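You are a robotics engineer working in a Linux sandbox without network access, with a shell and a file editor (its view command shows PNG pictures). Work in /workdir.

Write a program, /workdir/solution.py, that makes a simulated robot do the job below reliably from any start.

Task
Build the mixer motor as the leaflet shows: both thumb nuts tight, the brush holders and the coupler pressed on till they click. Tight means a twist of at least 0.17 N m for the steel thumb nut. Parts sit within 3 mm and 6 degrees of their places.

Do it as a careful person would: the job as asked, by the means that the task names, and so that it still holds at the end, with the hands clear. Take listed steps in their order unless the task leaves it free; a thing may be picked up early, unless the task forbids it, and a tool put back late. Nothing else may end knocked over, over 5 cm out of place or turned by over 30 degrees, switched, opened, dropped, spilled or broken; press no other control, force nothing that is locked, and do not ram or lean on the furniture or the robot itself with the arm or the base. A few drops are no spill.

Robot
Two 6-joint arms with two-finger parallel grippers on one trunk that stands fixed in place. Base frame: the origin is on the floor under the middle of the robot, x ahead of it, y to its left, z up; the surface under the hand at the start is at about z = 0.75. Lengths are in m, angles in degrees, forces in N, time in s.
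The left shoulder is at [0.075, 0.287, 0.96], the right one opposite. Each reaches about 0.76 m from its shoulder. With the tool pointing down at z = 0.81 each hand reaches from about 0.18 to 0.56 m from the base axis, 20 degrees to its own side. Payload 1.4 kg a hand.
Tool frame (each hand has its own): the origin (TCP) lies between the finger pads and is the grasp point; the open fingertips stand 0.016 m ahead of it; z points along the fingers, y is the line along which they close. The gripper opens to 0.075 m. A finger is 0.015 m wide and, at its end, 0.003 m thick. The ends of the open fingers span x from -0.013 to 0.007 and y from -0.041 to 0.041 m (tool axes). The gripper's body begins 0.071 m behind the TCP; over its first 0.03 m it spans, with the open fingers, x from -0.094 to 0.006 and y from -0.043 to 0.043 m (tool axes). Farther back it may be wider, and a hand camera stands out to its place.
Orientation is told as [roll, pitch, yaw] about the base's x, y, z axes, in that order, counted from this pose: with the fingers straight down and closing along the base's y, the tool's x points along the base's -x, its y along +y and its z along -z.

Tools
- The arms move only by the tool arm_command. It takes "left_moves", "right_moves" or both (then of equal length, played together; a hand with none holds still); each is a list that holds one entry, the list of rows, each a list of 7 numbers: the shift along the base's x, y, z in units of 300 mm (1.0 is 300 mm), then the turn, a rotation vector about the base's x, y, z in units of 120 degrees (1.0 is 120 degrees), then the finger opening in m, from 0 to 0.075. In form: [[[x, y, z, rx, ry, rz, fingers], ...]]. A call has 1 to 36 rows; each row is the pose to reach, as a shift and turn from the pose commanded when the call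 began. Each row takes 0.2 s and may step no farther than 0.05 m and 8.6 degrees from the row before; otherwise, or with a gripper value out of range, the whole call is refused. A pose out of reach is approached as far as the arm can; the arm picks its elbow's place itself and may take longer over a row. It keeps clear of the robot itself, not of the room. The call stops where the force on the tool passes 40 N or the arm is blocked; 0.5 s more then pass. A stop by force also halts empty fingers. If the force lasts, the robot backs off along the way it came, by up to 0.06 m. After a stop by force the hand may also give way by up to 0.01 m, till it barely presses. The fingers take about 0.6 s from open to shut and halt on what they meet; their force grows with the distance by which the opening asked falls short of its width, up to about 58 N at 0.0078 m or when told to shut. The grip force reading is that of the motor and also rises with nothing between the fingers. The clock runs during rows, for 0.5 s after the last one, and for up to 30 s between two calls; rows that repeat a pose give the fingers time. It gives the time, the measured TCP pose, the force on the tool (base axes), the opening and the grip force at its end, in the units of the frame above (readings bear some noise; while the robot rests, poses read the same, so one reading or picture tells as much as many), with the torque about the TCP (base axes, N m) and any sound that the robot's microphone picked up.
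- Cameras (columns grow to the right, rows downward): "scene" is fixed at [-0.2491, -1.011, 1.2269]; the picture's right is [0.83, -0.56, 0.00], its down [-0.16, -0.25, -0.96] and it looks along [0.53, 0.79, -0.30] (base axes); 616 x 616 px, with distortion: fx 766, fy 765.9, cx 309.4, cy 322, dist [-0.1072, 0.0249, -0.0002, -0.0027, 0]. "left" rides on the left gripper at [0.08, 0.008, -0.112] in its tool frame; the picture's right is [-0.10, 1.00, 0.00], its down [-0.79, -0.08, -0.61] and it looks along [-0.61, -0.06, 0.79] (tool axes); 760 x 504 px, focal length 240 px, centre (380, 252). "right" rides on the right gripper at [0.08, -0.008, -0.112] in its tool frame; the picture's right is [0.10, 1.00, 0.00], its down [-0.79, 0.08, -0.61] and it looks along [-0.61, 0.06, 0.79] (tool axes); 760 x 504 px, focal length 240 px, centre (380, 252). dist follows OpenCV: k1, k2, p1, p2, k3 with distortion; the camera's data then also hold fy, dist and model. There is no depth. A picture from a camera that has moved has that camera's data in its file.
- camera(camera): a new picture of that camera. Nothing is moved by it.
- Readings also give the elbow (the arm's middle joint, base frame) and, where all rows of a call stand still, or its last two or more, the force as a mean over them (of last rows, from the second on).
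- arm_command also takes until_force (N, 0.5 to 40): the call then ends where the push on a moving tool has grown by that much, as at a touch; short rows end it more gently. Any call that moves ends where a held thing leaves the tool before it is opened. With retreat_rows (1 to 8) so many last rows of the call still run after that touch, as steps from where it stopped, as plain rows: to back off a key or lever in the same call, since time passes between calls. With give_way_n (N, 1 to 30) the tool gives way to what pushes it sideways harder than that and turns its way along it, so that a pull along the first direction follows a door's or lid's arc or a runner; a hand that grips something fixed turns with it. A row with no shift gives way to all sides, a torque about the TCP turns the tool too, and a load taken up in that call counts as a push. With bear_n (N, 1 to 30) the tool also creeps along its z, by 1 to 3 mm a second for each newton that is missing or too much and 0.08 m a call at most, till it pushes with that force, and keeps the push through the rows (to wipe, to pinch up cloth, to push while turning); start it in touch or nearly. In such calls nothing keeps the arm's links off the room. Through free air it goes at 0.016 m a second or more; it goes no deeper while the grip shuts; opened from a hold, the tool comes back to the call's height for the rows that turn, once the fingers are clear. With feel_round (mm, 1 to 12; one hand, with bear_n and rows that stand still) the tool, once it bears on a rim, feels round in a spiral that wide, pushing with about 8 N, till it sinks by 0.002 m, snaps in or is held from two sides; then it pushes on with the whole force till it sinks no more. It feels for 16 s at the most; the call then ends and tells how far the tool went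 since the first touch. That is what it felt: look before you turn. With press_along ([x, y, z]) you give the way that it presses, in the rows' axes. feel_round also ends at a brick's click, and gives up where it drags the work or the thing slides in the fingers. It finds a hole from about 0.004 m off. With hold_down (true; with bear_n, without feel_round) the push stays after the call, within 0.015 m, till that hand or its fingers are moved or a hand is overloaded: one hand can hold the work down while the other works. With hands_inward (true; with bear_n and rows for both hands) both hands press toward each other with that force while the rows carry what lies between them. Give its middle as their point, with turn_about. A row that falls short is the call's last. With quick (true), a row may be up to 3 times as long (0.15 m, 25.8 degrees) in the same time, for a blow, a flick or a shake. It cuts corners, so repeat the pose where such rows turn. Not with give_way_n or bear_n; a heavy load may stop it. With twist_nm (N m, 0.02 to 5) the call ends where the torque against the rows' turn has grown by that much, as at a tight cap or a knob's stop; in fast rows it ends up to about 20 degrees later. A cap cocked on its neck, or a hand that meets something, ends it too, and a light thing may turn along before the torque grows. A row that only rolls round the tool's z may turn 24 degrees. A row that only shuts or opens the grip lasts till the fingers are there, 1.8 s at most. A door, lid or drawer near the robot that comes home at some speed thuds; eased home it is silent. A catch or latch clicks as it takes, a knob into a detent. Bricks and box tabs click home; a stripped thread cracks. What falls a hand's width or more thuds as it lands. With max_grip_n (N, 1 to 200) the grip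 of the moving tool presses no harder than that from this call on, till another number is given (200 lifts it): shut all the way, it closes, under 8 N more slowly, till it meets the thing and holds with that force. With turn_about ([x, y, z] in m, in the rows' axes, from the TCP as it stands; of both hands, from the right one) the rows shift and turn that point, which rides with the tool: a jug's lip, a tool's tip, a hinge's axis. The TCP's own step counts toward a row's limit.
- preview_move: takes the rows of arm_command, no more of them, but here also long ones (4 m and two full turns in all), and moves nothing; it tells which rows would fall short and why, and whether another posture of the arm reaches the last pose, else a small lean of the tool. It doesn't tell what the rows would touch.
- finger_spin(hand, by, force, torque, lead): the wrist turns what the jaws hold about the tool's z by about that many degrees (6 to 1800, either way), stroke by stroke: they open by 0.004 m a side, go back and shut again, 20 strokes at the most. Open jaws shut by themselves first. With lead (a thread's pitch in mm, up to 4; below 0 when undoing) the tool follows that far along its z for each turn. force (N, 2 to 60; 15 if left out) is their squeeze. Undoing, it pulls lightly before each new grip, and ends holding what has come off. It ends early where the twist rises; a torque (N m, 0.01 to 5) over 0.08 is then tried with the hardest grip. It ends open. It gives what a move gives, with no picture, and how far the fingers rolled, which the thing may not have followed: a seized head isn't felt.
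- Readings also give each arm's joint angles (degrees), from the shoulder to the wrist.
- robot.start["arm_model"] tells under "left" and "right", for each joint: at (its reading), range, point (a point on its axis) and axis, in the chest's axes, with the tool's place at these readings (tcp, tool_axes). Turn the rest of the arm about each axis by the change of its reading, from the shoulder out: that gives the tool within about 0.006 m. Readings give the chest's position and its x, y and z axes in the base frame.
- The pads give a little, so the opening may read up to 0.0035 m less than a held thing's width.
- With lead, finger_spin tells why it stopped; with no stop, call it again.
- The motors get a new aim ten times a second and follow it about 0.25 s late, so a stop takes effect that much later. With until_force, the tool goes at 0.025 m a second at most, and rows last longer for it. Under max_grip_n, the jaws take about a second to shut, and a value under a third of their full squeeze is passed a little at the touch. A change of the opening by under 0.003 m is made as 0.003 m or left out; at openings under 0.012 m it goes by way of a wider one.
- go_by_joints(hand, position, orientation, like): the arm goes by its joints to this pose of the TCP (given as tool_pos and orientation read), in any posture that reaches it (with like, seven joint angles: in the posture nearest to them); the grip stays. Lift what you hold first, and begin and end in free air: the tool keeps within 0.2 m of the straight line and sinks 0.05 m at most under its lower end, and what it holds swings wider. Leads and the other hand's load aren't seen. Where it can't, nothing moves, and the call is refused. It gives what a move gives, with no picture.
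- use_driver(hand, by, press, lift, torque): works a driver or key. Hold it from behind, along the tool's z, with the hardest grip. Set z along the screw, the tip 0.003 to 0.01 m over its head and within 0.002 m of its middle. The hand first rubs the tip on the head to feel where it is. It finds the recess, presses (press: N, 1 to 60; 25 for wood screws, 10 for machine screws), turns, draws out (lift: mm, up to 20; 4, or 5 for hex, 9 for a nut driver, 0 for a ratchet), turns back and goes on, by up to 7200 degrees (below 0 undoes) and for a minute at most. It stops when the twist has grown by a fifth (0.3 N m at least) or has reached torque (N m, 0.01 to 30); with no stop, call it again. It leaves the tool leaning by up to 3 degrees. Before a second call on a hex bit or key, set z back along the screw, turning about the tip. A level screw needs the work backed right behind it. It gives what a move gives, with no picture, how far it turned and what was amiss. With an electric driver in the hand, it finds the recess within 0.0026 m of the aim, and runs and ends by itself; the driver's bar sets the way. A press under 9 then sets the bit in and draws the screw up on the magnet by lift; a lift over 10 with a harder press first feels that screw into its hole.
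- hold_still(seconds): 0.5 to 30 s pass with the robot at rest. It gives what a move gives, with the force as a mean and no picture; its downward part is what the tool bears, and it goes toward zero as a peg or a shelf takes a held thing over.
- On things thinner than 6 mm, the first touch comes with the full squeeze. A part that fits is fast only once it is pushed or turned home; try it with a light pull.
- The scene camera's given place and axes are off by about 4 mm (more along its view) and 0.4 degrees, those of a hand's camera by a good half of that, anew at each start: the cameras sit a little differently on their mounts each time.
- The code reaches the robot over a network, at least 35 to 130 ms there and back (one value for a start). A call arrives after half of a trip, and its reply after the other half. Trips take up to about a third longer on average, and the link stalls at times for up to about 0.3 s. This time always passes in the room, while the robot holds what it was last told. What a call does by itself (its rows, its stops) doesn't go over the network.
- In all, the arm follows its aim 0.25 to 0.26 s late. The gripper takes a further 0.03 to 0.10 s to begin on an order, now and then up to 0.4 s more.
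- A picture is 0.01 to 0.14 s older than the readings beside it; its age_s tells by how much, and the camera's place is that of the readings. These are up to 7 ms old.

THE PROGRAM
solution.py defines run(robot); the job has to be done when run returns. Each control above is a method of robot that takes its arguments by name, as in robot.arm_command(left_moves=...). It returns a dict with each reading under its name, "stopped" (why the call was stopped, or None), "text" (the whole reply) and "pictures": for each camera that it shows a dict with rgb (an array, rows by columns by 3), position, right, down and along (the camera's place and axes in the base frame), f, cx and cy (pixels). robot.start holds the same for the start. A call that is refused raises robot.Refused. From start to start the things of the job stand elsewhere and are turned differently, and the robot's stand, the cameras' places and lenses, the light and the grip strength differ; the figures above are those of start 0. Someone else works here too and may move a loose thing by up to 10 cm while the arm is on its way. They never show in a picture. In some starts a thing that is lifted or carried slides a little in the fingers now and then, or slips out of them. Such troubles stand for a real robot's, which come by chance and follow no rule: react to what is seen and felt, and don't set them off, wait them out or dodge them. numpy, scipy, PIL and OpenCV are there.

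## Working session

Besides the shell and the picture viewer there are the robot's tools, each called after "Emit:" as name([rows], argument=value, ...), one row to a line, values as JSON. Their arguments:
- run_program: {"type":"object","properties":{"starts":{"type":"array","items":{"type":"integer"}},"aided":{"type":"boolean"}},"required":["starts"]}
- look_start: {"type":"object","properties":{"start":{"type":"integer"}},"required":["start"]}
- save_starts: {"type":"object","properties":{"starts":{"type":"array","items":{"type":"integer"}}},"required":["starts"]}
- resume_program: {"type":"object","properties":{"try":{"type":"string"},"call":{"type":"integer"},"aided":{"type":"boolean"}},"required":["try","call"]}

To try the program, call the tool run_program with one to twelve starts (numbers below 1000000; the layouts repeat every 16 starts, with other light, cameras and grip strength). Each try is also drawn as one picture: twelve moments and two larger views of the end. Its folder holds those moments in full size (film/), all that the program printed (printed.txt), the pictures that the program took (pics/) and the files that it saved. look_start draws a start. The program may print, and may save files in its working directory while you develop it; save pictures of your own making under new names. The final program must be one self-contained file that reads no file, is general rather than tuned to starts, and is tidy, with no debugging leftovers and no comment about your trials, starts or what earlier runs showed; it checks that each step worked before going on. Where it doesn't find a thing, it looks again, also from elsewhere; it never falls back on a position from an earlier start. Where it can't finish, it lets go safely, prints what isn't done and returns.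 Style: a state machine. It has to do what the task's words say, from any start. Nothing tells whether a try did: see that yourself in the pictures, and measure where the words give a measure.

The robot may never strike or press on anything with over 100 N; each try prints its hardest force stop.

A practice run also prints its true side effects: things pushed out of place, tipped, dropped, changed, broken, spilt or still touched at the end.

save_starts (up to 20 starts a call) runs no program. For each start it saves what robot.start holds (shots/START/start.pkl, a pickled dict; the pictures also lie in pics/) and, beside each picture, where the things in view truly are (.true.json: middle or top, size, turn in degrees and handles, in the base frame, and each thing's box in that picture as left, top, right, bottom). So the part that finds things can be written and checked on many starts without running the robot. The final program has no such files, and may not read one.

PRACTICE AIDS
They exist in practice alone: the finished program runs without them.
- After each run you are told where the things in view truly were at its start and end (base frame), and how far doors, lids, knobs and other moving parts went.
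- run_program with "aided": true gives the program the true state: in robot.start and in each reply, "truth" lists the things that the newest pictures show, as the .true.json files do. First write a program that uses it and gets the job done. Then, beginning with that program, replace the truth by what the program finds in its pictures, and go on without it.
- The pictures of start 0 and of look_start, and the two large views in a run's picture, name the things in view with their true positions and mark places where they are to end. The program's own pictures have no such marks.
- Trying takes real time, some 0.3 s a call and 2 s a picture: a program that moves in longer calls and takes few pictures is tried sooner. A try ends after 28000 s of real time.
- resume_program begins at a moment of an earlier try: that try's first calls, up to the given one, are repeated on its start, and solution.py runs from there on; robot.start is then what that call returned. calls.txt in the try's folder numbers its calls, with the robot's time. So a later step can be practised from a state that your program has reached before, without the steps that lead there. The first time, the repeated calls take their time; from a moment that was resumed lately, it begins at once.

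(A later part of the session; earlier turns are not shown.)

```bash
cd /workdir; cat src/c_catalog.py src/d_arm.py; cat dev/harness.py dev/cfg.py; cat /tmp/a.py /tmp/b.py
```

```text
# ---------------------------------------------------------------- the parts

STUD_X, STUD_TOP, SOCKET_Y = 40, 108, 28      # mm, in the frame's axes
PLANK, PLATE_TOP = 8, 14                      # mm, how thick the peg board and the frame's plate are
RED, GOLD, NAVY, COPPER = (180, 93, 78), (102, 73, 34), (56, 59, 80), (168, 95, 55)
STEEL, SLATE, BLACK = (175, 171, 162), (72, 66, 61), (52, 42, 32)


def frame_shape():
    plate = mirrored([(64.3, 38.5), (62.7, 42.7), (58.5, 44.25)])
    shape = Shape(3.0).loop(plate, 2.4, 12.6).prism(plate, 0, 13.2)
    shape.spacing = 2.0
    shape.circle(17, 23.2).circle(13.2, 22.4).circle(6, 18.5).barrel(16.9, 14, 18.5).prism(ring(13, 8), 18, 18.7).rim(15, 24)
    for side in (1, -1):
        block = rectangle(9.95, 11.45, (0, side * SOCKET_Y))
        shape.loop(block, 14.2, 28.9).loop(rectangle(5.2, 7.2, (0, side * SOCKET_Y)), 29.8).prism(block, 14, 29.4)
        shape.barrel(2.87, 14, STUD_TOP - 3, (side * STUD_X, 0)).circle(1.5, STUD_TOP - 0.3, at=(side * STUD_X, 0))
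        shape.prism(ring(1.5, 3, (side * STUD_X, 0)), STUD_TOP - 3, STUD_TOP)
    return shape


def bearing_shape():
    shape = Shape().circle(12.9, 0.5, 9.4).barrel(12.9, 0.3, 9.6)
    return shape.circle(10.35, 0, 10).circle(6.9, 0, 10).circle(4.3, 0.6, 9.4).paint(RED, ring(8.6, 12), 0, 10)


def pillar_shape(height, colour):
    shape = Shape().circle(6.87, 0.6, height - 0.7).circle(3.5, 0.5, height - 0.5).barrel(6.9, 0.3, height - 0.3)
    return shape.paint(colour, ring(6.9, 12), 0.35 * height, 0.65 * height)


def holder_shape():
    body, peg = rectangle(7.3, 11.7), rectangle(4.1, 6.8)
    shape = Shape().loop(body, 9.5, 22.7).posts(body, 10.5, 21.5).prism(rectangle(7.6, 11.9), 9.2, 22.8)
    shape.loop(peg, 0.3).posts(peg, 1, 9).prism(peg, 0, 9)
    for side, (half, y) in product((1, -1), ((4.1, 14.0), (2.5, 15.4))):
        face = [(x, side * y, z) for x, z in rectangle(half, half, (0, 16.1))]
        for a, b in zip(face, face[1:] + face[:1]):
            shape.line(a, b)
    return shape.prism(rectangle(4.1, 14.2), 12, 20.2).paint(SLATE, rectangle(7.8, 6), 12, 16, 20)


def stator_shape():
    core = mirrored([(47.9, 8.9), (21.8, 27.9)])
    shape = Shape(2.5).loop(core, 6.5, 25.8).posts(core, 7, 25).prism(core, 6.3, 26.2).circle(18.25, 6.3, 26.3)
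    for side in (1, -1):
        shape.circle(3.1, 6.3, 26.3, at=(side * STUD_X, 0))
        winding = [(x, side * y) for x, y in ((-18, 17), (-9, 26), (9, 26), (18, 17))]
        shape.prism(winding, 26.2, 32).prism(winding, 1, 6.3)
    return shape


def armature_shape():
    shape = Shape().barrel(4, 2, 10).barrel(6.5, 10, 13).barrel(10, 13, 27).barrel(16, 28, 33)
    shape.barrel(17, 33.5, 54).barrel(15.4, 54, 61).barrel(6.5, 64, 73).barrel(3.95, 73, 121.5)
    shape.circle(10, 13).circle(17, 34, 54).circle(15.4, 61).circle(6.5, 73).circle(3.0, 122.7)
    return shape.paint(COPPER, ring(11, 12), 63)


def bridge_shape():
    plate = mirrored([(50, 8), (14, 19)])
    shape = Shape(2.5).loop(plate, 0.2, 6.8).prism(plate, 0, 7)
    shape.circle(16.86, 12.3).circle(13.25, 11.2).prism(ring(16.86, 12), 7, 11.3).rim(15, 13)
    for side in (1, -1):
        shape.circle(3.2, 0, 7, at=(side * STUD_X, 0))
    return shape


def nut_shape():
    shape = Shape().circle(12.5, 4.5, 13.3).circle(2.95, 0.3, 13.6).barrel(12.5, 4.5, 13.7).barrel(7, 0, 4.5)
    return shape.paint(STEEL, ring(8.6, 12), 14)


def fan_shape():
    shape = Shape().circle(27.2, 8.4).circle(8.8, 17.2).circle(4.4, 17.8).prism(ring(27, 16), 6.3, 8.4)
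    shape.prism(ring(8.5, 8), 0, 17.5)
    for direction in ring(1, 12):
        shape.line([*direction * 11, 18.4], [*direction * 26, 18.4])
    return shape.rim(27, 18)


def coupler_shape():
    shape = Shape().circle(14.8, 0.7, 15).barrel(14.85, 0.3, 15.3).prism(ring(11, 8), 15.3, 18)
    return shape.paint(BLACK, ring(14.85, 12), 5, 10)


def board_shape():
    plank, block = rectangle(99.7, 21.7), rectangle(21.7, 21.7, (78, 0))
    shape = Shape(3.0).loop(plank, 0.3, 7.8).prism(plank, 0, PLANK).loop(block, 21.8).prism(block, 8, 22)
    for x in (-82, -44, -6, 32):
        shape.barrel(2.7, 8, 22, (x, 0))
    return shape.circle(4.4, 22, at=(78, 0))


@dataclass(eq=False)
class Kind:
    name: str
    shape: Shape
    height: float                   # mm
    count: int = 1
    period: float = 0               # degrees after which it looks the same; 0 if it is round
    rests: tuple = ((0, 0),)        # how it can lie: turn about its y, height of its origin (mm)
    reversible: bool = False        # the same upside down

    def __post_init__(self):
        self.radius = length(self.shape.skin[:, :2]).max()
        self.middle = np.array([0, 0, self.height / 2 * MM])
        self.extent = length(self.shape.skin - self.middle).max()

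    def resting(self, rest, yaw, spot):
        """Its pose with its middle over spot."""
        tip, lift = rest
        R = about("z", yaw) @ about("y", tip)
        return pose(R, np.append(spot, BENCH + lift * MM) - (R @ self.middle) * [1, 1, 0])


FRAME = Kind("frame", frame_shape(), STUD_TOP, period=180)
BEARING = Kind("bearing", bearing_shape(), 10, 2, rests=((0, 0), (90, 13)), reversible=True)
HOLDER = Kind("brush holder", holder_shape(), 23, 2, 180, rests=((90, 7.9), (0, 0), (180, 23)))
BRASS = Kind("brass pillar", pillar_shape(38, GOLD), 38, 2, rests=((0, 0), (90, 7)), reversible=True)
STATOR = Kind("stator", stator_shape(), 33, period=180)
ARMATURE = Kind("armature", armature_shape(), 123, rests=((0, 0), (90, 17)))
BLUE = Kind("blue pillar", pillar_shape(20, NAVY), 20, 2, rests=((0, 0), (90, 7)), reversible=True)
BRIDGE = Kind("bridge", bridge_shape(), 13, period=180)
NUT = Kind("thumb nut", nut_shape(), 14, 2, rests=((0, 0), (90, 12.5), (180, 14)))
FAN = Kind("fan", fan_shape(), 18, period=30)
COUPLER = Kind("coupler", coupler_shape(), 18, rests=((0, 0), (90, 15), (180, 18)))
BOARD = Kind("peg board", board_shape(), 22, period=360)
KINDS = (FRAME, BOARD, STATOR, BRIDGE, FAN, ARMATURE, BEARING, COUPLER, HOLDER, NUT, BRASS, BLUE)


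@dataclass(eq=False)
class Thing:
    kind: Kind
    pose: np.ndarray
    rest: tuple = (0, 0)

    @property
    def settled(self):
        """Its pose, put exactly at the height and tilt of its rest."""
        return self.kind.resting(self.rest, angle(-self.pose[0, 1], self.pose[1, 1]), self.middle[:2])

    @property
    def middle(self):
        return carry(self.pose, self.kind.middle)

    @property
    def skin(self):
        return carry(self.pose, self.kind.shape.skin)

    @property
    def turns(self):
        """Whether a turn about the vertical changes its looks."""
        return self.kind.period > 0 or abs(self.pose[2, 2]) < 0.9


# ---------------------------------------------------------------- arm kinematics

SIDES = {"left": 1, "right": -1}
DOWN = np.diag([-1.0, 1.0, -1.0])       # tool axes with the fingers straight down
SHOULDER_OUT, UPPER_ARM, FOREARM, WRIST_LINK = 0.02, 0.264, 0.2523, 0.0739
WRIST_TO_TCP = np.array([0.044, 0.0, 0.1664])
WIDEST = 0.075


def arm_root(hand):
    return np.array([0.06, 0.3 * SIDES[hand], 0.96])


def tool_axes(yaw, pitch=0.0, lean=0.0):
    """Fingers down, turned by yaw; pitch lowers the hand camera, lean rolls sideways."""
    return about("z", yaw) @ about("y", -np.asarray(pitch)) @ about("x", lean) @ DOWN


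def joints_for(hand, T):
    """Swing, upper arm and forearm elevation, pitch, lean and roll in degrees. Out of reach, the arm is stretched."""
    R = T[..., :3, :3]
    wrist = T[..., :3, 3] - R @ WRIST_TO_TCP - arm_root(hand)
    swing = angle(wrist[..., 1], wrist[..., 0])
    R = about("z", -swing) @ R
    pitch = angle(R[..., 0, 2], -R[..., 2, 2])
    lean = np.degrees(np.arcsin(np.clip(R[..., 1, 2], -1, 1)))
    roll = angle(-R[..., 1, 0], R[..., 1, 1])
    out = length(wrist[..., :2]) - SHOULDER_OUT - WRIST_LINK * np.sin(np.radians(pitch))
    up = wrist[..., 2] + WRIST_LINK * np.cos(np.radians(pitch))
    span = np.hypot(out, up)
    fold = (span ** 2 + UPPER_ARM ** 2 - FOREARM ** 2) / (2 * span * UPPER_ARM)
    upper = np.arctan2(up, out) + np.arccos(np.clip(fold, -1, 1))
    fore = angle(up - UPPER_ARM * np.sin(upper), out - UPPER_ARM * np.cos(upper))
    return np.stack([swing, np.degrees(upper), fore, pitch, lean, roll], -1)


def chain(hand, q):
    """The tool pose, and the places of shoulder, elbow, forearm's end and wrist."""
    swing, upper, fore, pitch, lean, roll = np.moveaxis(q, -1, 0)
    plane = about("z", swing)
    points = [arm_root(hand) + SHOULDER_OUT * plane[..., 0]]
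    for link, elevation in ((UPPER_ARM, upper), (FOREARM, fore), (WRIST_LINK, pitch - 90)):
        points.append(points[-1] + link * (plane @ about("y", -elevation))[..., 0])
    R = tool_axes(swing, pitch, lean) @ about("z", -roll)
    return pose(R, points[-1] + R @ WRIST_TO_TCP), np.stack(points, -2)


def joint_room(q):
    """Degrees left to the nearest joint limit; negative where the pose cannot be had."""
    swing, upper, fore, pitch, lean, roll = np.moveaxis(q, -1, 0)
    room = np.stack([100 - np.abs(swing), 135 - upper, (upper - fore - 8) / 2, 161 - upper + fore,
                     88 - np.abs(76.24 + fore - pitch), 88 - np.abs(lean), 118 - np.abs(roll)])
    return room.min(0)


def camera_mount(hand):
    side = SIDES[hand]
    along, right = unit(np.array([-0.08, -0.008 * side, 0.104])), unit(np.array([-0.1 * side, 1, 0]))
    return pose(np.c_[right, np.cross(along, right), along], [0.08, 0.008 * side, -0.1115])


# ---------------------------------------------------------------- the gripper's bulk (tool axes)

def finger_corners(profile):
    """The finger on the +y side, shut; it thickens from the tip to its root."""
    return np.array([(x, y, z) for x, z in profile for y in (0, np.interp(-z, [-16, 8, 56], [3, 6, 25.5]))]) * MM


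def box_corners(x0, x1, half_y, z0, z1):
    return np.array([(x, y, z) for x in (x0, x1) for y in (-half_y, half_y) for z in (z0, z1)]) * MM


FINGER = [finger_corners([(6.5, 16), (-5, 16), (-30, -11), (6.5, -11)]),
          finger_corners([(6.5, -8), (-27, -8), (-38, -20), (-38, -68), (6.5, -68), (6.5, -56), (-38, -56)]),
          finger_corners([(-36, -18), (-96, -51), (-96, -68), (-36, -68), (-36, -56)])]
BODY = [box_corners(-94, 6, 47, -101, -68), box_corners(-75, -13, 31, -200, -100)]
CAMERA = [box_corners(72, 105, 24, -140, -106), box_corners(-15, 75, 12, -132, -114)]


def gripper_pieces(opening):
    fingers = [(piece + [0, opening / 2, 0]) * [1, side, 1] for side in (1, -1) for piece in FINGER]
    return fingers + BODY


@lru_cache(maxsize=None)
def gripper_solids(opening_mm):
    return [half_spaces(piece) for piece in gripper_pieces(opening_mm * MM)]


# ---------------------------------------------------------------- what the readings miss

class Calibration:
    """Joint offsets, sag, and the errors of an arm's root and camera mount (degrees and mm)."""

    USUAL = np.r_[np.zeros(6), 0.04, 0.04, 0.45, 0.82, 0, 0, 0.5, 0, -0.8, 0, np.zeros(6)]
    SPREAD = np.r_[0.3, 0.6, 0.7, 2.3, 1.5, 2.8, 0.015, 0.02, 0.15, 0.1,
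                   0.5, 0.5, 0.9, 0.2, 0.35, 0.3, 1.7, 1.5, 2.0, 0.2, 0.2, 0.2]

    def __init__(self, hand, values=USUAL):
        self.hand, self.values = hand, values
        anchor = pose(DOWN, [0.39, 0.3 * SIDES[hand], 0.88])        # mid-reach, where the read position is right
        q = joints_for(hand, anchor)
        self.usual_bend = self.bend(q)
        self.root = (nudged(pose(position=anchor[:3, 3]), values[10:16] * STEP)
                     @ pose(position=-chain(hand, q + self.usual_bend)[0][:3, 3]))
        self.mount = nudged(camera_mount(hand), values[16:22] * STEP)

    def bend(self, q):
        """By how much the true joints differ from the read ones."""
        T, points = chain(self.hand, q)
        plane = about("z", q[..., 0])
        hand_middle = T[..., :3, 3] + T[..., :3, :3] @ [-0.035, 0, -0.09]
        out = (np.concatenate([points, hand_middle[..., None, :]], -2) * plane[..., None, :, 0]).sum(-1)
        weights = np.array([0, 11.8, 8.8, 3.9, 7.8])
        loads = [-(out[..., k + 1:] - out[..., k, None]) @ weights[k + 1:] for k in range(3)]
        lean_axis = (plane @ about("y", -q[..., 3]))[..., 0]
        loads.append((np.cross(hand_middle - points[..., 3, :], -weights[-1] * UP) * lean_axis).sum(-1))
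        bend = np.broadcast_to(self.values[:6], q.shape).copy()
        bend[..., 1:5] += np.stack(loads, -1) * self.values[6:10]
        bend[..., 1:4] = np.cumsum(bend[..., 1:4], -1)
        return bend

    def tool_at(self, q):
        """The true tool pose at these read joints."""
        return self.root @ chain(self.hand, q + self.bend(q))[0]

    def joints_for(self, T):
        """The joints to be read with the tool truly at T."""
        true = joints_for(self.hand, inverse(self.root) @ T)
        return true - self.bend(true - self.bend(true))

    def rough_joints(self, T):
        """As joints_for, but quick for many poses."""
        return joints_for(self.hand, inverse(self.root) @ T) - self.usual_bend
# dev harness: logs, checkpoints, truth comparison. solution.py stub: from harness import run
import sys,os,time,re,glob,traceback,io; sys.path.insert(0,'/workdir/dev')
os.environ['OMP_NUM_THREADS']='1';os.environ['OPENBLAS_NUM_THREADS']='1'
import lib,build,pickle; build.load(globals())
np.set_printoptions(suppress=True,precision=2,linewidth=200);cv2.setNumThreads(1)
NAMES={'motor frame':FRAME,'ball bearing':BEARING,'long brass pillar':BRASS,'short blue pillar':BLUE,'stator':STATOR,'armature':ARMATURE,'bearing bridge':BRIDGE,'cooling fan':FAN,'brush holder':HOLDER,'steel thumb nut':NUT,'black coupler':COUPLER,'peg board':BOARD}
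STD=('left_','right_','chest','t:')
class Proxy:
    def __init__(s,robot): s.r=robot;s.start=robot.start;s.Refused=robot.Refused;s.n=0;s.truth={};s.t=0;s.job=None;s.last=None;s.log=[]
    def __getattr__(s,name):
        def call(**k):
            r=getattr(s.r,name)(**k);s.n+=1;s.last=r;s.t=r.get('t',s.t)
            if r.get('truth'): s.truth=r['truth']
            extra=[l for l in r['text'].split('\n') if l.strip() and not l.startswith(STD)]
            if name!='camera' and (r.get('stopped') or name!='arm_command' or any('joints allow' not in l for l in extra)): print('   #%d'%s.n,name,{a:b for a,b in k.items() if 'moves' not in a},r.get('stopped'),[l[:400] for l in extra if 'joints allow' not in l])
            return r
        return call
def ident(o):
    if isinstance(o,Proxy): return 'robot'
    if isinstance(o,Kind) and o in KINDS: return 'K%d'%KINDS.index(o)
    if isinstance(o,Step):
        for i,st in enumerate(STAGES):
            if o in st: return 'S%d,%d'%(i,st.index(o))
class P(pickle.Pickler):
    def persistent_id(s,o): return ident(o)
def load_job(f,robot):
    class U(pickle.Unpickler):
        def persistent_load(s,i): return robot if i=='robot' else KINDS[int(i[1:])] if i[0]=='K' else STAGES[int(i[1:].split(',')[0])][int(i.split(',')[1])]
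        def find_class(s,m,n): return globals()[n] if m in('harness','__main__','off') else super().find_class(m,n)
    return U(open(f,'rb')).load()
def truth_in_frame(R,kinds=None):
    f=[t for t in R.truth if t['name']=='motor frame']
    if not f: return 'no frame in view'
    f=f[0];F=pose(about('z',f['yaw']),[*f['centre'][:2],.75]);out=[]
    for t in R.truth:
        p=carry(inverse(F),np.array(t['centre']))*1e3
        if t is not f and abs(p[0])<62 and abs(p[1])<45 and (kinds is None or NAMES.get(t['name']) in kinds): out.append('%s (%.1f %.1f z0 %.1f) t%s y%d'%(t['name'].split()[-1],p[0],p[1],p[2]-t['size'][2]*500,t['tilt'],wrap(t['yaw']-f['yaw'])))
    return 'frame %s %s t%s: '%(f['centre'][:2],f['yaw'],f['tilt'])+'; '.join(out)
def wrapm(cls,name,after):
    f=getattr(cls,name)
    def g(self,*a,**k):
        b=after(self,None,a,k,None,True);r=f(self,*a,**k);after(self,r,a,k,b,False);return r
    setattr(cls,name,g)
def install(R):
    def send(h,r,a,k,b,pre):
        if pre: return (h.command.copy(),h.read.copy())
        R.log.append(dict(n=R.n,t=R.t,hand=h.name,c0=b[0],r0=b[1],rows=np.array(a[0][-3:]),c=h.command,r=h.read,F=h.force,w=h.width,load=h.load.kind.name if h.load else None,state=R.job.state.name))
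        if R.job.state.name=='TIGHTEN' and len(a[0])==4 and np.allclose(a[0][0],a[0][3]): print('   #%d twist %.2f lag %.1f'%(R.n,h.twist,np.degrees(gap(h.read,h.command)[5])))
    wrapm(Hand,'send',send)
    def feel(h,r,a,k,b,pre):
        if not pre: print('   #%d work'%R.n,a[1:],'at',(inverse(R.job.world.motor.pose)@h.held.pose)[:3,3]*1e3 if h.load else h.tool[2,3]*1e3-750,'miss',gap(h.tool,a[0])/STEP,'F',h.force)
    wrapm(Hand,'work_to',feel)
    def arr(h,r,a,k,b,pre):
        if not pre: print('   #%d arrive miss'%R.n,gap(h.tool,a[0])/STEP)
    wrapm(Hand,'arrive',arr)
    def fing(h,r,a,k,b,pre):
        if not pre and R.job.state.name!='TIGHTEN': print('   #%d fingers %.1f -> %.1f'%(R.n,a[0]*1e3,h.width*1e3),R.last[h.name+'_finger_force'])
    wrapm(Hand,'set_fingers',fing)
    def look(h,v,a,k,b,pre):
        if pre: return
        v.n=R.n;R.view=v;os.makedirs('v',exist_ok=True)
        pickle.dump(dict(png=cv2.imencode('.png',v.rgb)[1],f=v.focal,hand=v.hand,joints=v.joints,opening=v.opening,cal=h.calibration.values,truth=R.truth,state=R.job.state.name),open('v/%04d.pkl'%R.n,'wb'))
    wrapm(Hand,'look',look)
    def load(j,r,a,k,b,pre):
        if pre: return j.hand.load.pose.copy()
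        H=j.hand.held;tr=[t for t in R.truth if NAMES.get(t['name']) is H.kind];e=min([(np.array(t['centre'])-H.middle)*1e3 for t in tr],key=length) if tr else None
        print('   #%d load match %.2f'%(R.n,r),'shift',gap(b,j.hand.load.pose)/STEP,'truth-est',e)
    wrapm(Job,'see_load',load)
    def mot(j,r,a,k,b,pre):
        if pre: return j.world.motor.pose.copy()
        tr=[t for t in R.truth if t['name']=='motor frame'];print('   #%d motor match %.2f'%(R.n,r),'shift',gap(b,j.world.motor.pose)/STEP,'part at',j.hand.load and (inverse(j.world.motor.pose)@j.hand.held.pose)[:3,3]*1e3,j.hand.load and truth_in_frame(R,[j.hand.load.kind]).split(':')[-1])
    wrapm(Job,'see_motor',mot)
    def fitd(j,r,a,k,b,pre):
        if not pre: print('   #%d FITTED'%R.n,j.step.kind.name,len(a[0]),'match %.2f'%r,j.offset is not None and j.offset*1e3,truth_in_frame(R,[j.step.kind]).split(':')[-1])
    wrapm(Job,'see_placed',fitd)
    def push(h,r,a,k,b,pre):
        if not pre: print('   #%d push'%R.n,a[2],'at',(inverse(R.job.world.motor.pose)@h.held.pose)[:3,3]*1e3,'miss',gap(h.tool,a[0])/STEP,'F',h.force)
    wrapm(Hand,'push',push)
    def take(j,r,a,k,b,pre):
        if pre: return
        H=j.hand.held;tr=[t for t in R.truth if NAMES.get(t['name']) is H.kind];e=min([(np.array(t['centre'])-H.middle)*1e3 for t in tr],key=length) if tr else None
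        print('   #%d TAKEN miss'%R.n,gap(j.hand.tool,a[0])/STEP,'truth-est',e)
    wrapm(Job,'take',take)
    sa=globals()['see_again']
    def see(thing,view,others,reaches):
        b=thing.pose.copy();m=sa(thing,view,others,reaches)
        if thing is not R.job.world.motor:
            tr=[t for t in R.truth if NAMES.get(t['name']) is thing.kind];e=min([(np.array(t['centre'])-thing.middle)*1e3 for t in tr],key=length) if tr else None
            print('   #%d SEEN'%R.n,thing.kind.name,'match %.2f'%m,'shift',gap(b,thing.pose)/STEP,'truth-est',e)
        return m
    globals()['see_again']=see
    def upd(w,r,a,k,b,pre):
        if pre: return list(w.things)
        print('   #%d UPDATE lost'%R.n,[(t.kind.name,t.middle) for t in b if t not in w.things],'found',[(t.kind.name,t.middle,t.rest) for t in w.things if t not in b],'missing',[k.name for k in w.missing()])
        print('      truth',[(t['name'],t['centre'],t['tilt']) for t in R.truth if t['name'] in NAMES and t['centre'][2]<.83 and min(length(u.middle-t['centre']) for u in w.everything())>.005 and length((w.motor.middle-t['centre'])[:2])>.045])
    wrapm(World,'update',upd)
def show(job,R,tag='',kinds=None,look=True):
    h=job.hand;F=h.force;txt=[l[:300] for l in h.text.split('\n') if l.strip() and not l.startswith(STD) and 'joints allow' not in l]
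    if look: h.look()
    p=carry(inverse(job.world.motor.pose),h.held.pose[:3,3] if h.load else h.tool[:3,3])*1e3
    print('#%d %s'%(R.n,tag),'est',p,'cmd-read',gap(h.read,h.command)/STEP,'F',F,'w %.1f'%(h.width*1e3),truth_in_frame(R,kinds))
def run(robot):
    out=sys.stdout;sys.stdout=open('out.txt','w',buffering=1);R=Proxy(robot);cfg={}
    exec(open('/workdir/dev/cfg.py').read(),globals(),cfg);globals().update(cfg)
    start=int(os.getcwd().split('start')[-1].split('_')[0].split('/')[0]);job=None
    if robot.start.get('t',0)>0 or 't' not in robot.start:
        f=cfg['RESUME'];f=f[start] if isinstance(f,dict) else f;later=f[2:];f=glob.glob('/workdir/runs/%s_start%d/ck/%04d_*'%(f[0],start,f[1]));f=max(f,key=os.path.getmtime);job=load_job(f,R);R.n=int(os.path.basename(f).split('_')[0]);print('resumed',f)
        if later:
            R.n=later[0]
            for h in job.hands.values(): h.note(robot.start);h.forget_command()
    else: job=Job(R)
    R.job=job;install(R);os.makedirs('ck',exist_ok=True);t0=time.time()
    try:
        while job.state is not State.END:
            st=job.state;m=job.move
            with open('ck/%04d_%s.pkl'%(R.n,st.name),'wb') as f: P(f).dump(job)
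            print('== #%d %s t=%.0f real=%.0f cpu=%.0f'%(R.n,st.name,R.t,time.time()-t0,time.process_time()),'%s %s pitch %d pinch %d cost %.1f %s -> %s'%(m.source.thing.kind.name,m.hand,m.grasp.pitch,PINCHES[m.source.thing.kind].index(m.grasp.pinch),m.cost,(m.source.thing.middle,m.source.thing.rest),job.step.seat if job.step else (m.target.thing.middle,m.target.thing.rest)) if st is State.PICK else '')
            if cfg.get('hook') and cfg['hook'](job,R): break
            job.advance()
            if st.name in('RELEASE','HAUL') and R.truth: print('   TRUTH',truth_in_frame(R,[job.step.kind] if job.move and job.step else []))
            if os.path.exists('/workdir/STOP') or os.path.exists('STOP'): break
    except Exception: traceback.print_exc(file=sys.stdout);print(traceback.format_exc()[-600:],file=out)
    pickle.dump(R.log,open('moves.pkl','wb'));print('end',job.state,'left',sum(map(len,job.stages)),'t',R.t,'calls',R.n,'real',round(time.time()-t0),file=out)
def hook(job,R): return R.t>1700
import sys; sys.path.insert(0,'/workdir/dev')
from off import *
Rb.Refused=KeyError
for s in map(int,sys.argv[1:]):
    j=Job(Rb);j.world=W=world(s)
    for i in range(6):
        h=plan_haul(W) if j.hauls<3 else None
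        if not h: break
        if h.clearing:
            t=h.clearing.source.thing;W.things.remove(t);u=h.clearing.target.thing;W.things.append(Thing(u.kind,u.settled,u.rest))
        else: W.motor.pose=shifted(W.motor.pose,h.shift);j.hauls+=1
    seat=seat_of(STAGES[0][0],W,W.cloud()).check();b=seat.costs.min(1)
    print(s,W.motor.middle[:2],'%.0f'%heading(W.motor.pose),' '.join('%s%d:%.1f'%('lr'[h],g.pitch,b[h,k]) for h in (0,1) for k,g in enumerate(seat.grasps) if np.isfinite(b[h,k])))
import sys; sys.path.insert(0,'/workdir/dev')
from off import *
W=world(2);W.motor.pose=pose(np.eye(3),[.4,0,.75]);c=W.motor.skin;hi=c[:,2]>.785
print(np.arange(45,91,5.))
for pitch in (-32,-24,-16,-12,-8,16,24,32,40):
  g=Grasp(PINCHES[BEARING][0],pitch)
  tools=W.motor.pose@STAGES[0][0].pose(21.5)@pose(about('z',np.arange(45,91,5.)))@g.tool
  print(pitch,'studs',np.minimum(*(bulk_at(o).clearance(tools,c[hi]) for o in (26,31))).round(4)*1e3,'low',np.minimum(*(bulk_at(o).clearance(tools,c[~hi]) for o in (26,31))).round(4)*1e3)
```

```bash
cd /workdir; cat src/g_fit.py src/h_find.py; cat dev/off.py dev/t6.py
```

```text
# ---------------------------------------------------------------- fitting models to pictures

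ON_BENCH = np.array([20, 20, 0.3, 0.1, 0.1, 20.0])      # how far a pose may be off, in mm and degrees
AS_SEEN = np.array([2.5, 2.5, 1.2, 0.25, 0.25, 10])     # the same for a known thing, with the camera's error
FOUND = 0.22                                            # a thing counts as seen from this match on


class Sighting:
    """The edges of one thing that should show in one view."""

    def __init__(self, view, thing, others=()):
        self.view, shape = view, thing.kind.shape
        points, tangents = shape.outline(carry(inverse(thing.pose), view.eye))
        placed = carry(thing.pose, points)
        keep = view.covers(placed)
        if keep.any():
            keep[keep] = ~view.behind(placed[keep], in_line(view.eye, thing, others))
        self.share = keep.mean()
        self.points, self.tangents = points[keep], tangents[keep]
        run = (view.slopes(placed[keep]) @ (self.tangents @ thing.pose[:3, :3].T)[..., None])[..., 0]
        self.weights = np.minimum(length(run) * shape.spacing * MM / 2.5, 1)
        self.along = unit(run)
        self.across = self.along[:, ::-1] * [1, -1]
        self.size = self.weights.sum()

    def scores(self, poses):
        """For each pose, how much of the outline lies on edges of the right direction."""
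        pick = slice(None, None, len(self.points) // 120 + 1)
        field = sample(self.view.edge_field, self.view.project(carry(poses, self.points[pick])))
        x, y = self.across[pick].T
        return (field * np.c_[x * x - y * y, 2 * x * y]).sum(-1) @ self.weights[pick] * pick.step

    def misses(self, T, reach):
        """Pixels from each model point to the edge that fits it best, and how clear that edge is."""
        steps = np.arange(-reach - 1, reach + 1.01, 0.5)
        line = self.view.project(carry(T, self.points))[:, None] + steps[:, None] * self.across[:, None]
        tones = sum(sample(self.view.tones, line + k * self.along[:, None]) / 3 / TONE_SCALE for k in (-0.8, 0, 0.8))
        slope = length(tones[:, 2:] - tones[:, :-2])
        before, here, after = slope[:, :-2], slope[:, 1:-1], slope[:, 2:]
        miss = steps[2:-2] + 0.25 * (before - after) / np.minimum(before + after - 2 * here, -1e-9)
        clear = ((here > before) & (here >= after)) * here ** 2 / (here ** 2 + 0.07 ** 2)
        best = np.arange(len(miss)), (clear * here ** 0.3 * np.exp(-0.5 * (miss / (0.6 * reach)) ** 2)).argmax(1)
        return np.clip(miss[best], -reach, reach), clear[best]

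    def terms(self, T, reach):
        """Normal equations for a step (mm, degrees) of T."""
        miss, clear = self.misses(T, reach)
        placed = carry(T, self.points)
        J = (self.across[:, None] @ self.view.slopes(placed))[:, 0]
        J = np.c_[J, np.cross(placed - T[:3, 3], J)] * STEP
        weighted = J.T * (self.weights * clear / (1 + (miss / (0.3 * reach)) ** 2))
        return weighted @ J, weighted @ miss

    def match(self, T):
        """The weight of the model points that lie on an edge, beyond those that would by chance."""
        miss, clear = self.misses(T, 2.5)
        close = max(0.6, 0.4 * MM * self.view.focal / self.view.local(T[:3, 3])[2])
        return self.weights @ (clear * (1.4 * np.exp(-0.5 * (miss / close) ** 2) - 0.4))


def in_line(eye, thing, others):
    """Those of the others that may stand between eye and thing."""
    sight, found = thing.middle - eye, []
    for other in others:
        to_other = other.middle - eye
        along = np.clip(to_other @ sight / (sight @ sight), 0, 1)
        if other is not thing and length(to_other - along * sight) < other.kind.extent + thing.kind.extent:
            found.append(other)
    return found


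def sightings(thing, views, others=(), most=6):
    """The views that show most of the thing."""
    near = [view for view in views if view.local(thing.middle)[2] > 0.03 and length(view.eye - thing.middle) < 0.6]
    found = [Sighting(view, thing, others) for view in near if view.covers(thing.skin[::5]).any()]
    return sorted((s for s in found if s.size > (4 if s.share > 0.25 else 50)), key=lambda s: -s.size)[:most]


def refine(thing, seen, spread, reaches=(3, 2.5, 2, 1.5, 1.5), expected=None, axes=np.eye(3)):
    """Moves the thing onto the edges seen. spread, in the given axes, tells how far it may be from expected."""
    if not seen:
        return 0.0
    expected = thing.pose if expected is None else expected
    frame = np.kron(np.eye(2), axes)
    prior, slack = frame @ np.diag(spread ** -2.0) @ frame.T, np.diag(VIEW_SLACK[:3] ** -2)
    shifts = np.zeros((len(seen), 3))
    for reach in reaches:
        H, g, own = prior.copy(), prior @ (gap(thing.pose, expected) / STEP), []
        for sighting, shift in zip(seen, shifts):
            Hv, gv = sighting.terms(shifted(thing.pose, shift * MM), reach)
            K = np.linalg.solve(Hv[:3, :3] + slack, np.c_[Hv[:3], gv[:3] - slack @ shift]) * (len(seen) > 1)
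            H, g = H + Hv - Hv[:, :3] @ K[:, :6], g + gv - Hv[:, :3] @ K[:, 6]
            own.append(K)
        step = np.linalg.solve(H, g)
        thing.pose = nudged(thing.pose, step * STEP)
        shifts += [K[:, 6] - K[:, :6] @ step for K in own]
    matches = [s.match(shifted(thing.pose, shift * MM)) for s, shift in zip(seen, shifts)]
    return sum(matches) / sum(s.size for s in seen)


def steps_grid(*axes):
    """All pose steps that combine the given values (mm and degrees)."""
    return np.stack(np.meshgrid(*axes, indexing="ij"), -1).reshape(-1, 6) * STEP


def either_way(limit, step):
    return step * np.arange(-round(limit / step), round(limit / step) + 1)


def best_of(poses, seen):
    return poses[np.argmax(sum(sighting.scores(poses) for sighting in seen))]


def relocate(thing, views, others=(), reach=6.0):
    """Finds a thing on the bench near where it is thought to be. Returns how well it matches (0 to 1)."""
    seen = sightings(thing, views, others)
    if not seen:
        return 0.0
    fine = np.degrees(1.5 * MM / thing.kind.radius)
    turns = either_way(min(fine * max(3, reach / 1.5), 25), fine) if thing.turns else [0]
    shifts = either_way(reach, 1.0 if reach < 8 else 1.5)
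    thing.pose = best_of(nudged(thing.settled, steps_grid(shifts, shifts, [0], [0], [0], turns)), seen[:3])
    return refine(thing, sightings(thing, [s.view for s in seen], others) or seen, ON_BENCH)


def see_again(thing, view, others, reaches):
    """Finds a thing in one view, the nearest likeness first. Its pose takes in what the view's own place is off by."""
    before, best = thing.settled, (0.0, thing.pose)
    for reach in reaches:
        thing.pose = before
        relocate(thing, [view], others, reach)
        match = refine(thing, sightings(thing, [view], others), AS_SEEN, (2, 1.5, 1.5), before)
        if match > max(best[0] + 0.15, FOUND):
            best = match, thing.pose
        if match > 2 * FOUND:
            break
    thing.pose = best[1]
    return best[0]


def calibrate_by_things(views, calibrations, things, earlier):
    """Bundle adjustment on the things' edges, on top of the earlier equations: it ties the views to the bench."""
    seen = [sightings(thing, views, things, 8) for thing in things]
    moved = np.zeros(6 * len(views))
    for reach in (2.5, 2, 1.5, 1.5):
        information, pull, solutions = earlier[0].copy(), earlier[1] - earlier[0] @ moved, []
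        for thing, own in zip(things, seen):
            H, link = np.diag(ON_BENCH ** -2.0), np.zeros((len(moved), 6))
            g = H @ (gap(thing.pose, thing.settled) / STEP)
            for sighting in own:
                Hv, gv = sighting.terms(thing.pose, reach)
                lever, at = -np.eye(6), 6 * views.index(sighting.view) + np.arange(6)
                lever[:3, 3:] = np.cross(np.eye(3), thing.pose[:3, 3] - sighting.view.eye) * np.radians(1) / MM
                information[np.ix_(at, at)] += lever.T @ Hv @ lever
                pull[at] += lever.T @ gv
                H, g, link[at] = H + Hv, g + gv, lever.T @ Hv
            solutions.append(np.linalg.solve(H, np.c_[link.T, g]))
            information, pull = information - link @ solutions[-1][:, :-1], pull - link @ solutions[-1][:, -1]
        steps = adjust_cameras(views, calibrations, information, pull).ravel()
        moved += steps
        for thing, solution in zip(things, solutions):
            thing.pose = nudged(thing.pose, (solution[:, -1] - solution[:, :-1] @ steps) * STEP)


# ---------------------------------------------------------------- finding things on the bench

WORK_AREA = np.array([[0.15, -0.58], [0.74, 0.58]])
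LEDGES = {"peg board": PLANK, "frame": PLATE_TOP, "motor": PLATE_TOP}       # mm; other things may lie on these


class Relief:
    """The edges of several views, laid onto level planes over an area of the bench."""

    CELL = 2 * MM
    RIM = 56        # cells added all round, so that a thing may reach beyond the area

    def __init__(self, views, area):
        self.corner = area[0] - self.RIM * self.CELL
        self.inner = np.ceil((area[1] - area[0]) / self.CELL).astype(int)
        self.size = self.inner + 2 * self.RIM
        cells = np.stack(np.meshgrid(*map(np.arange, self.size)), -1)[::4, ::4]
        ground = np.dstack([self.corner + cells * self.CELL, np.full(cells.shape[:2], BENCH + 0.012)])
        cover = sum(view.sees(ground) * self.trust(view, ground) for view in views) + 0.15
        self.cover = cv2.resize(cv2.blur(cover, (3, 3)).astype(np.float32), tuple(self.size))[..., None]
        self.edges, self.levels = [np.concatenate(part) for part in zip(*map(self.edges_of, views))], {}

    @staticmethod
    def trust(view, points):
        """Rises to 1 with the number of pixels on a square millimetre."""
        depth = np.maximum(view.local(points)[..., 2], 0.02)
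        return np.minimum((view.focal * 1.2 * MM) ** 2 * (view.eye[2] - BENCH) / depth ** 3, 1)

    def edges_of(self, view):
        """Each edge point's place on the bench, its shift for a metre of height, its normal and its weight."""
        pixels, normal, weight = view.edgels
        rays, beside = view.rays(pixels), view.rays(pixels + np.c_[-np.sin(normal), np.cos(normal)])
        keep = (rays[:, 2] < -0.25) & (view.open_field[pixels[:, 1].astype(int), pixels[:, 0].astype(int)] > 0)
        slant, next_slant = (r[keep, :2] / r[keep, 2:] for r in (rays, beside))
        height = view.eye[2] - BENCH
        spots, run = view.eye[:2] - slant * height, (next_slant - slant) * height
        weight = weight[keep] * length(run) / self.CELL * self.trust(view, np.c_[spots, np.full(len(spots), BENCH)])
        near = (spots > self.corner).all(1) & (spots < self.corner + self.size * self.CELL).all(1)
        keep = near & (length(spots - view.eye[:2]) < 0.45)
        return spots[keep], slant[keep], np.arctan2(run[keep, 1], run[keep, 0]), weight[keep]

    def level(self, k):
        if k not in self.levels:
            spots, slant, direction, weight = self.edges
            cells = (spots + slant * k * self.CELL - self.corner) / self.CELL
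            field = gather(cells, direction, weight, tuple(self.size[::-1]), 0.55) / self.cover
            self.levels[k] = cv2.split(field)
        return self.levels[k]

    def sweep(self, kind, T):
        """For each cell, how well the level edges of a thing lying like T over that cell fit."""
        points, tangents = kind.shape.outline(carry(inverse(T), [0.002, 0.001, BENCH + 2]))
        points, tangents = carry(T, points) - BENCH * UP, tangents @ T[:3, :3].T
        flat = np.flatnonzero((np.abs(tangents[:, 2]) < 0.5) & (points[:, 2] > 2 * MM))
        flat = flat[np.linspace(0, len(flat) - 1, min(len(flat), 56)).astype(int)]
        total = np.zeros(self.inner[::-1], np.float32)
        for (i, j, k), (x, y) in zip(np.round(points[flat] / self.CELL).astype(int), unit(tangents[flat, :2])):
            for field, share in zip(self.level(k), (x * x - y * y, 2 * x * y)):
                cv2.scaleAdd(field[self.RIM + j:, self.RIM + i:][:self.inner[1], :self.inner[0]], share, total, total)
        return total / len(flat)

    def candidates(self, kind, rest, count):
        """Things of the kind, resting so, where they fit best."""
        period = kind.period if rest[0] != 90 else 180 if kind.reversible else 360
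        yaws = spaced(0, period, min(np.degrees(3 * MM / kind.extent), 15))[:-1] if period else [0]
        best, best_yaw = np.full(self.inner[::-1], -1, np.float32), np.zeros(self.inner[::-1], np.float32)
        for yaw in yaws:
            total = self.sweep(kind, kind.resting(rest, yaw, (0, 0)))
            best_yaw[total > best] = yaw
            np.maximum(best, total, out=best)
        rows, columns = np.nonzero((best >= cv2.dilate(best, np.ones((9, 9), np.uint8))) & (best > 0.04))
        order = np.argsort(-best[rows, columns])[:count]
        spots = self.corner + (np.c_[columns, rows][order] + self.RIM) * self.CELL
        return [Thing(kind, kind.resting(rest, yaw, spot), rest) for yaw, spot in zip(best_yaw[rows, columns][order], spots)]


def colour_fit(thing, views, others=()):
    """How like the thing's own colour its marked places look (0 to 1)."""
    shape, fits = thing.kind.shape, []
    if shape.marks is None:
        return 1.0
    marks = carry(thing.pose, shape.marks)
    for view in views:
        shown = (view.covers(marks) & ~hidden(carry(inverse(thing.pose), view.eye), shape.marks, shape.solids, MM)
                 & ~view.behind(marks, in_line(view.eye, thing, others)))
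        if shown.any():
            red, green, blue = np.log((np.median(view.colours(marks[shown]), 0) + 5) / (shape.colour + 5))
            fits.append(np.exp(-0.5 * ((green / 0.6) ** 2 + ((red - green) / 0.22) ** 2 + ((green - blue) / 0.27) ** 2)))
    return np.mean(fits) if fits else 0.5


def rate(thing, views, others=(), reach=3.0):
    """Settles the thing where it fits best nearby and rates it by edges and colour."""
    match = relocate(thing, views, others, reach)
    if match < FOUND:
        return match / 2
    return match * (0.4 + 0.6 * colour_fit(thing, [s.view for s in sightings(thing, views, others)], others))


def overlap(a, b):
    """Whether one of two things reaches well into the other; a peg may."""
    if length(a.middle - b.middle) > a.kind.extent + b.kind.extent:
        return False
    tests = [(b, a.skin)] if b.kind is BOARD else [(p, np.vstack([q.skin, q.middle])) for p, q in ((a, b), (b, a))]
    return any(depth_in(carry(inverse(p.pose), points), p.kind.shape.solids).max() > 2 * MM for p, points in tests)


def depth_in(points, solids):
    """How deep each point lies in the solids; outside them, about minus its distance."""
    return np.max([-(points @ planes[:, :3].T + planes[:, 3]).max(-1) for planes in solids], 0)


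def search(wanted, views, known, area=WORK_AREA, any_rest=False):
    """Looks for things of the wanted kinds beside the known ones, the large ones first."""
    relief, found = Relief(views, area), []
    for group in (KINDS[:2], KINDS[2:6], KINDS[6:]):
        rated, taken = [], known + found
        ledges = [(base, Relief(views, bounds(base.skin))) for base in taken
                  if base.kind.name in LEDGES and (any_rest or base.kind is BOARD) and within(base.skin, area).any()]
        for kind in (kind for kind in group if kind in wanted):
            for tip, lift in kind.rests if any_rest else kind.rests[:1]:
                things = relief.candidates(kind, (tip, lift), 3 * kind.count + 2 * len(wanted) // 3)
                things += [thing for base, ledge in ledges
                           for thing in ledge.candidates(kind, (tip, lift + LEDGES[base.kind.name]), 6 if any_rest else 2)
                           if stands_over(thing, base)]
                rated += [(rate(thing, views, taken), thing) for thing in things if not crowded(thing, taken)]
        for rating, thing in sorted(rated, key=lambda pair: -pair[0]):
            room = sum(other.kind is thing.kind for other in found) < wanted.count(thing.kind)
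            if rating > FOUND and room and not crowded(thing, known + found):
                found.append(thing)
    return found


def crowded(thing, others):
    return any(overlap(thing, other) for other in others)


def stands_over(thing, base):
    return depth_in(carry(inverse(base.pose), np.append(thing.middle[:2], BENCH + 4 * MM)), base.kind.shape.solids) > -MM


def bounds(points, margin=0.0):
    return np.array([points[:, :2].min(0) - margin, points[:, :2].max(0) + margin])


def within(points, area):
    return (points[..., :2] >= area[0]).all(-1) & (points[..., :2] <= area[1]).all(-1)
import sys,os,time; sys.path.insert(0,'/workdir/dev')
os.environ['OMP_NUM_THREADS']='1';os.environ['OPENBLAS_NUM_THREADS']='1'
import lib,build,pickle; build.load(globals())
np.set_printoptions(suppress=True,precision=2,linewidth=200);cv2.setNumThreads(1)
NAMES={'motor frame':FRAME,'ball bearing':BEARING,'long brass pillar':BRASS,'short blue pillar':BLUE,'stator':STATOR,'armature':ARMATURE,'bearing bridge':BRIDGE,'cooling fan':FAN,'brush holder':HOLDER,'steel thumb nut':NUT,'black coupler':COUPLER,'peg board':BOARD}
def true_thing(t):
    k=NAMES[t['name']];R=about('z',t['yaw'])
    if k is HOLDER and t['tilt']>45: R=R@about('y',-90)
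    T=pose(R,np.array(t['centre'])-R@k.middle);rest=(0,8 if T[2,3]>.755 else 0)
    if k is HOLDER and t['tilt']>45: T=T@pose(about('z',180));rest=k.rests[0]
    return Thing(k,T,rest)
def mkview(l,cal):
    h=l['cam'];T=pose(lib.rpy2R(l['read'][h+'_orientation']),l['read'][h+'_tool_pos']);v=View(l['pic'],cal[h],joints_for(h,T),l['read'][h+'_width']);v.tag=l['tag'];v.truth=l['truth'];return v
def survey(s,cached=True):
    dn=f'/workdir/runs/008_start{s}' if isinstance(s,int) else s;L=lib.load_log(dn);cal={h:Calibration(h) for h in SIDES}
    V=[mkview(l,cal) for l in L if l['tag']=='survey'];f=dn+'/cal.pkl'
    if cached and os.path.exists(f):
        vals,cams,spots=pickle.load(open(f,'rb'));cal={h:Calibration(h,vals[h]) for h in SIDES}
        for v,c in zip(V,cams): v.camera=c;v.mount=cal[v.hand].mount
    else:
        spots,eq=calibrate_by_spots(V,cal);F=search([k for k in KINDS for i in range(k.count)],V,[]);calibrate_by_things(V,cal,F,eq);print('found',len(F));pickle.dump(({h:c.values for h,c in cal.items()},[v.camera for v in V],spots),open(f,'wb'))
    tr={(t['name'],tuple(t['centre'])):t for l in L for t in l['truth'] or [] if t['name'] in NAMES}
    return L,V,cal,spots,[true_thing(t) for t in tr.values()]
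def draw(v,things,c,half=.04,n=300,others=()):
    p=dict(rgb=v.rgb,f=v.focal,cx=v.centre[0]+.5,cy=v.centre[1]+.5);c=np.asarray(c);im=lib.look_at(p,c,half,n,v.camera)
    z=unit(c-v.eye);ex=unit(np.cross(z,UP));ey=np.cross(z,ex)
    for t in things:
        X=carry(t.pose,t.kind.shape.outline(carry(inverse(t.pose),v.eye))[0]);X=X[~v.behind(X,[o for o in list(things)+list(others) if o is not t])];d=X-v.eye;d=d/(d@z)[:,None]*length(c-v.eye)
        for u in np.c_[d@ex,d@ey]/half*n/2+n/2: cv2.circle(im,tuple((u*16).astype(int)),12,(0,255,0),-1,16,4)
    return im
STARTS=(1,4,7,12,13,14,15)
import glob
def ld(run,n,start=None):
    d=glob.glob('/workdir/runs/%s_start%s'%(run,'*' if start is None else start))[0];p=pickle.load(open(d+'/v/%04d.pkl'%n,'rb'))
    v=View(dict(rgb=cv2.imdecode(p['png'],1),f=p['f'],cx=380,cy=252),Calibration(p['hand'],p['cal']),p['joints'],p['opening']);v.truth=p['truth'];v.n=n;return v
def ldjob(run,n,start=None):
    d=glob.glob('/workdir/runs/%s_start%s'%(run,'*' if start is None else start))[0]
    f=max((f for f in glob.glob(d+'/ck/*') if int(os.path.basename(f)[:4])<=n),key=os.path.getmtime)
    class U(pickle.Unpickler):
        def persistent_load(s,i): return None if i=='robot' else KINDS[int(i[1:])] if i[0]=='K' else STAGES[int(i[1:].split(',')[0])][int(i.split(',')[1])]
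        def find_class(s,m,n): return globals()[n] if m in('harness','__main__','off') else super().find_class(m,n)
    j=U(open(f,'rb')).load()
    return j
def save(f,ims,cols=3):
    ims=list(ims);ims+=[np.zeros_like(ims[0])]*(-len(ims)%cols)
    cv2.imwrite(f,np.vstack([np.hstack(ims[i:i+cols]) for i in range(0,len(ims),cols)]))
def topview(W,extra=(),S=1000):
    im=np.full((int(.75*S),int(1.3*S),3),255,np.uint8);px=lambda p:(int((.65-p[1])*S),int((.85-p[0])*S))
    for x in np.arange(.1,.85,.1): cv2.line(im,px((x,-.65)),px((x,.65)),(225,225,225));cv2.putText(im,'%.1f'%x,px((x,.64)),0,.4,0)
    for y in np.arange(-.6,.65,.1): cv2.line(im,px((.1,y)),px((.85,y)),(225,225,225));cv2.putText(im,'%.1f'%y,px((.11,y)),0,.4,0)
    C=W.cloud()
    for p in C[np.argsort(C[:,2])]: cv2.circle(im,px(p),1,tuple(int(c) for c in cv2.applyColorMap(np.uint8([[np.clip((p[2]-.75)/.15*255,0,255)]]),cv2.COLORMAP_JET)[0,0]),-1)
    for t in W.things: cv2.putText(im,t.kind.name[:5],px(t.middle+[.015,-.012,0]),0,.4,0)
    for P in extra:
        for p in P: cv2.circle(im,px(p),2,(255,0,255),-1)
    return im
class Rb: start={f'{h}_{k}':v for h in SIDES for k,v in dict(orientation=[0,0,0],tool_pos=[.3,SIDES[h]*.3,1],width=.07,wrist_force=[0,0,0],torque=[0,0,0]).items()}
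def world(l):
    things,spots=pickle.load(open('/workdir/dev/worlds.pkl','rb'))[l]
    return World([Thing(KINDS[k],T,r) for k,T,r in things],spots,{h:Calibration(h) for h in SIDES})
from off import *
Rb.Refused=KeyError
for s in map(int,sys.argv[1:]):
    j=Job(Rb);j.world=W=world(s);out=[];t0=time.time()
    while len(out)<45:
        try: st=j.plan()
        except Setback as e:
            out.append(j.stages[0][0].kind.name[:5]+' FAIL');step=j.stages[0].pop();j.stages=[x for x in j.stages if x];W.add_fitted(Thing(step.kind,step.pose()));W.things.remove([t for t in W.things if t.kind is step.kind][0]);continue
        if st is State.FINISH: break
        if st is State.PLAN: out.append('guard');continue
        if st is State.HAUL: W.motor.pose=shifted(W.motor.pose,j.hauling.shift);j.hauls+=1;out.append('HAUL');continue
        m=j.move;t=m.source.thing;out.append('%s %s%d %.0f%s%s'%(t.kind.name[:3],m.hand[0],m.grasp.pitch,m.cost,'' if j.step else '>','!' if m.source.finger_gap<PICK_GAP else ''))
        W.things.remove(t)
        if j.step:
            if t.kind is NUT: y=longest_stroke(W.arms[m.hand],W.motor.pose@j.step.pose(),m.grasp,m.target.cloud);out[-1]+=' s%d'%(y[0]-y[-1])
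            j.tick_off()
        else: u=m.target.thing;W.things.append(Thing(u.kind,u.settled,u.rest))
    print(s,'%.0fs'%(time.time()-t0),'|'.join(out),flush=True)
```

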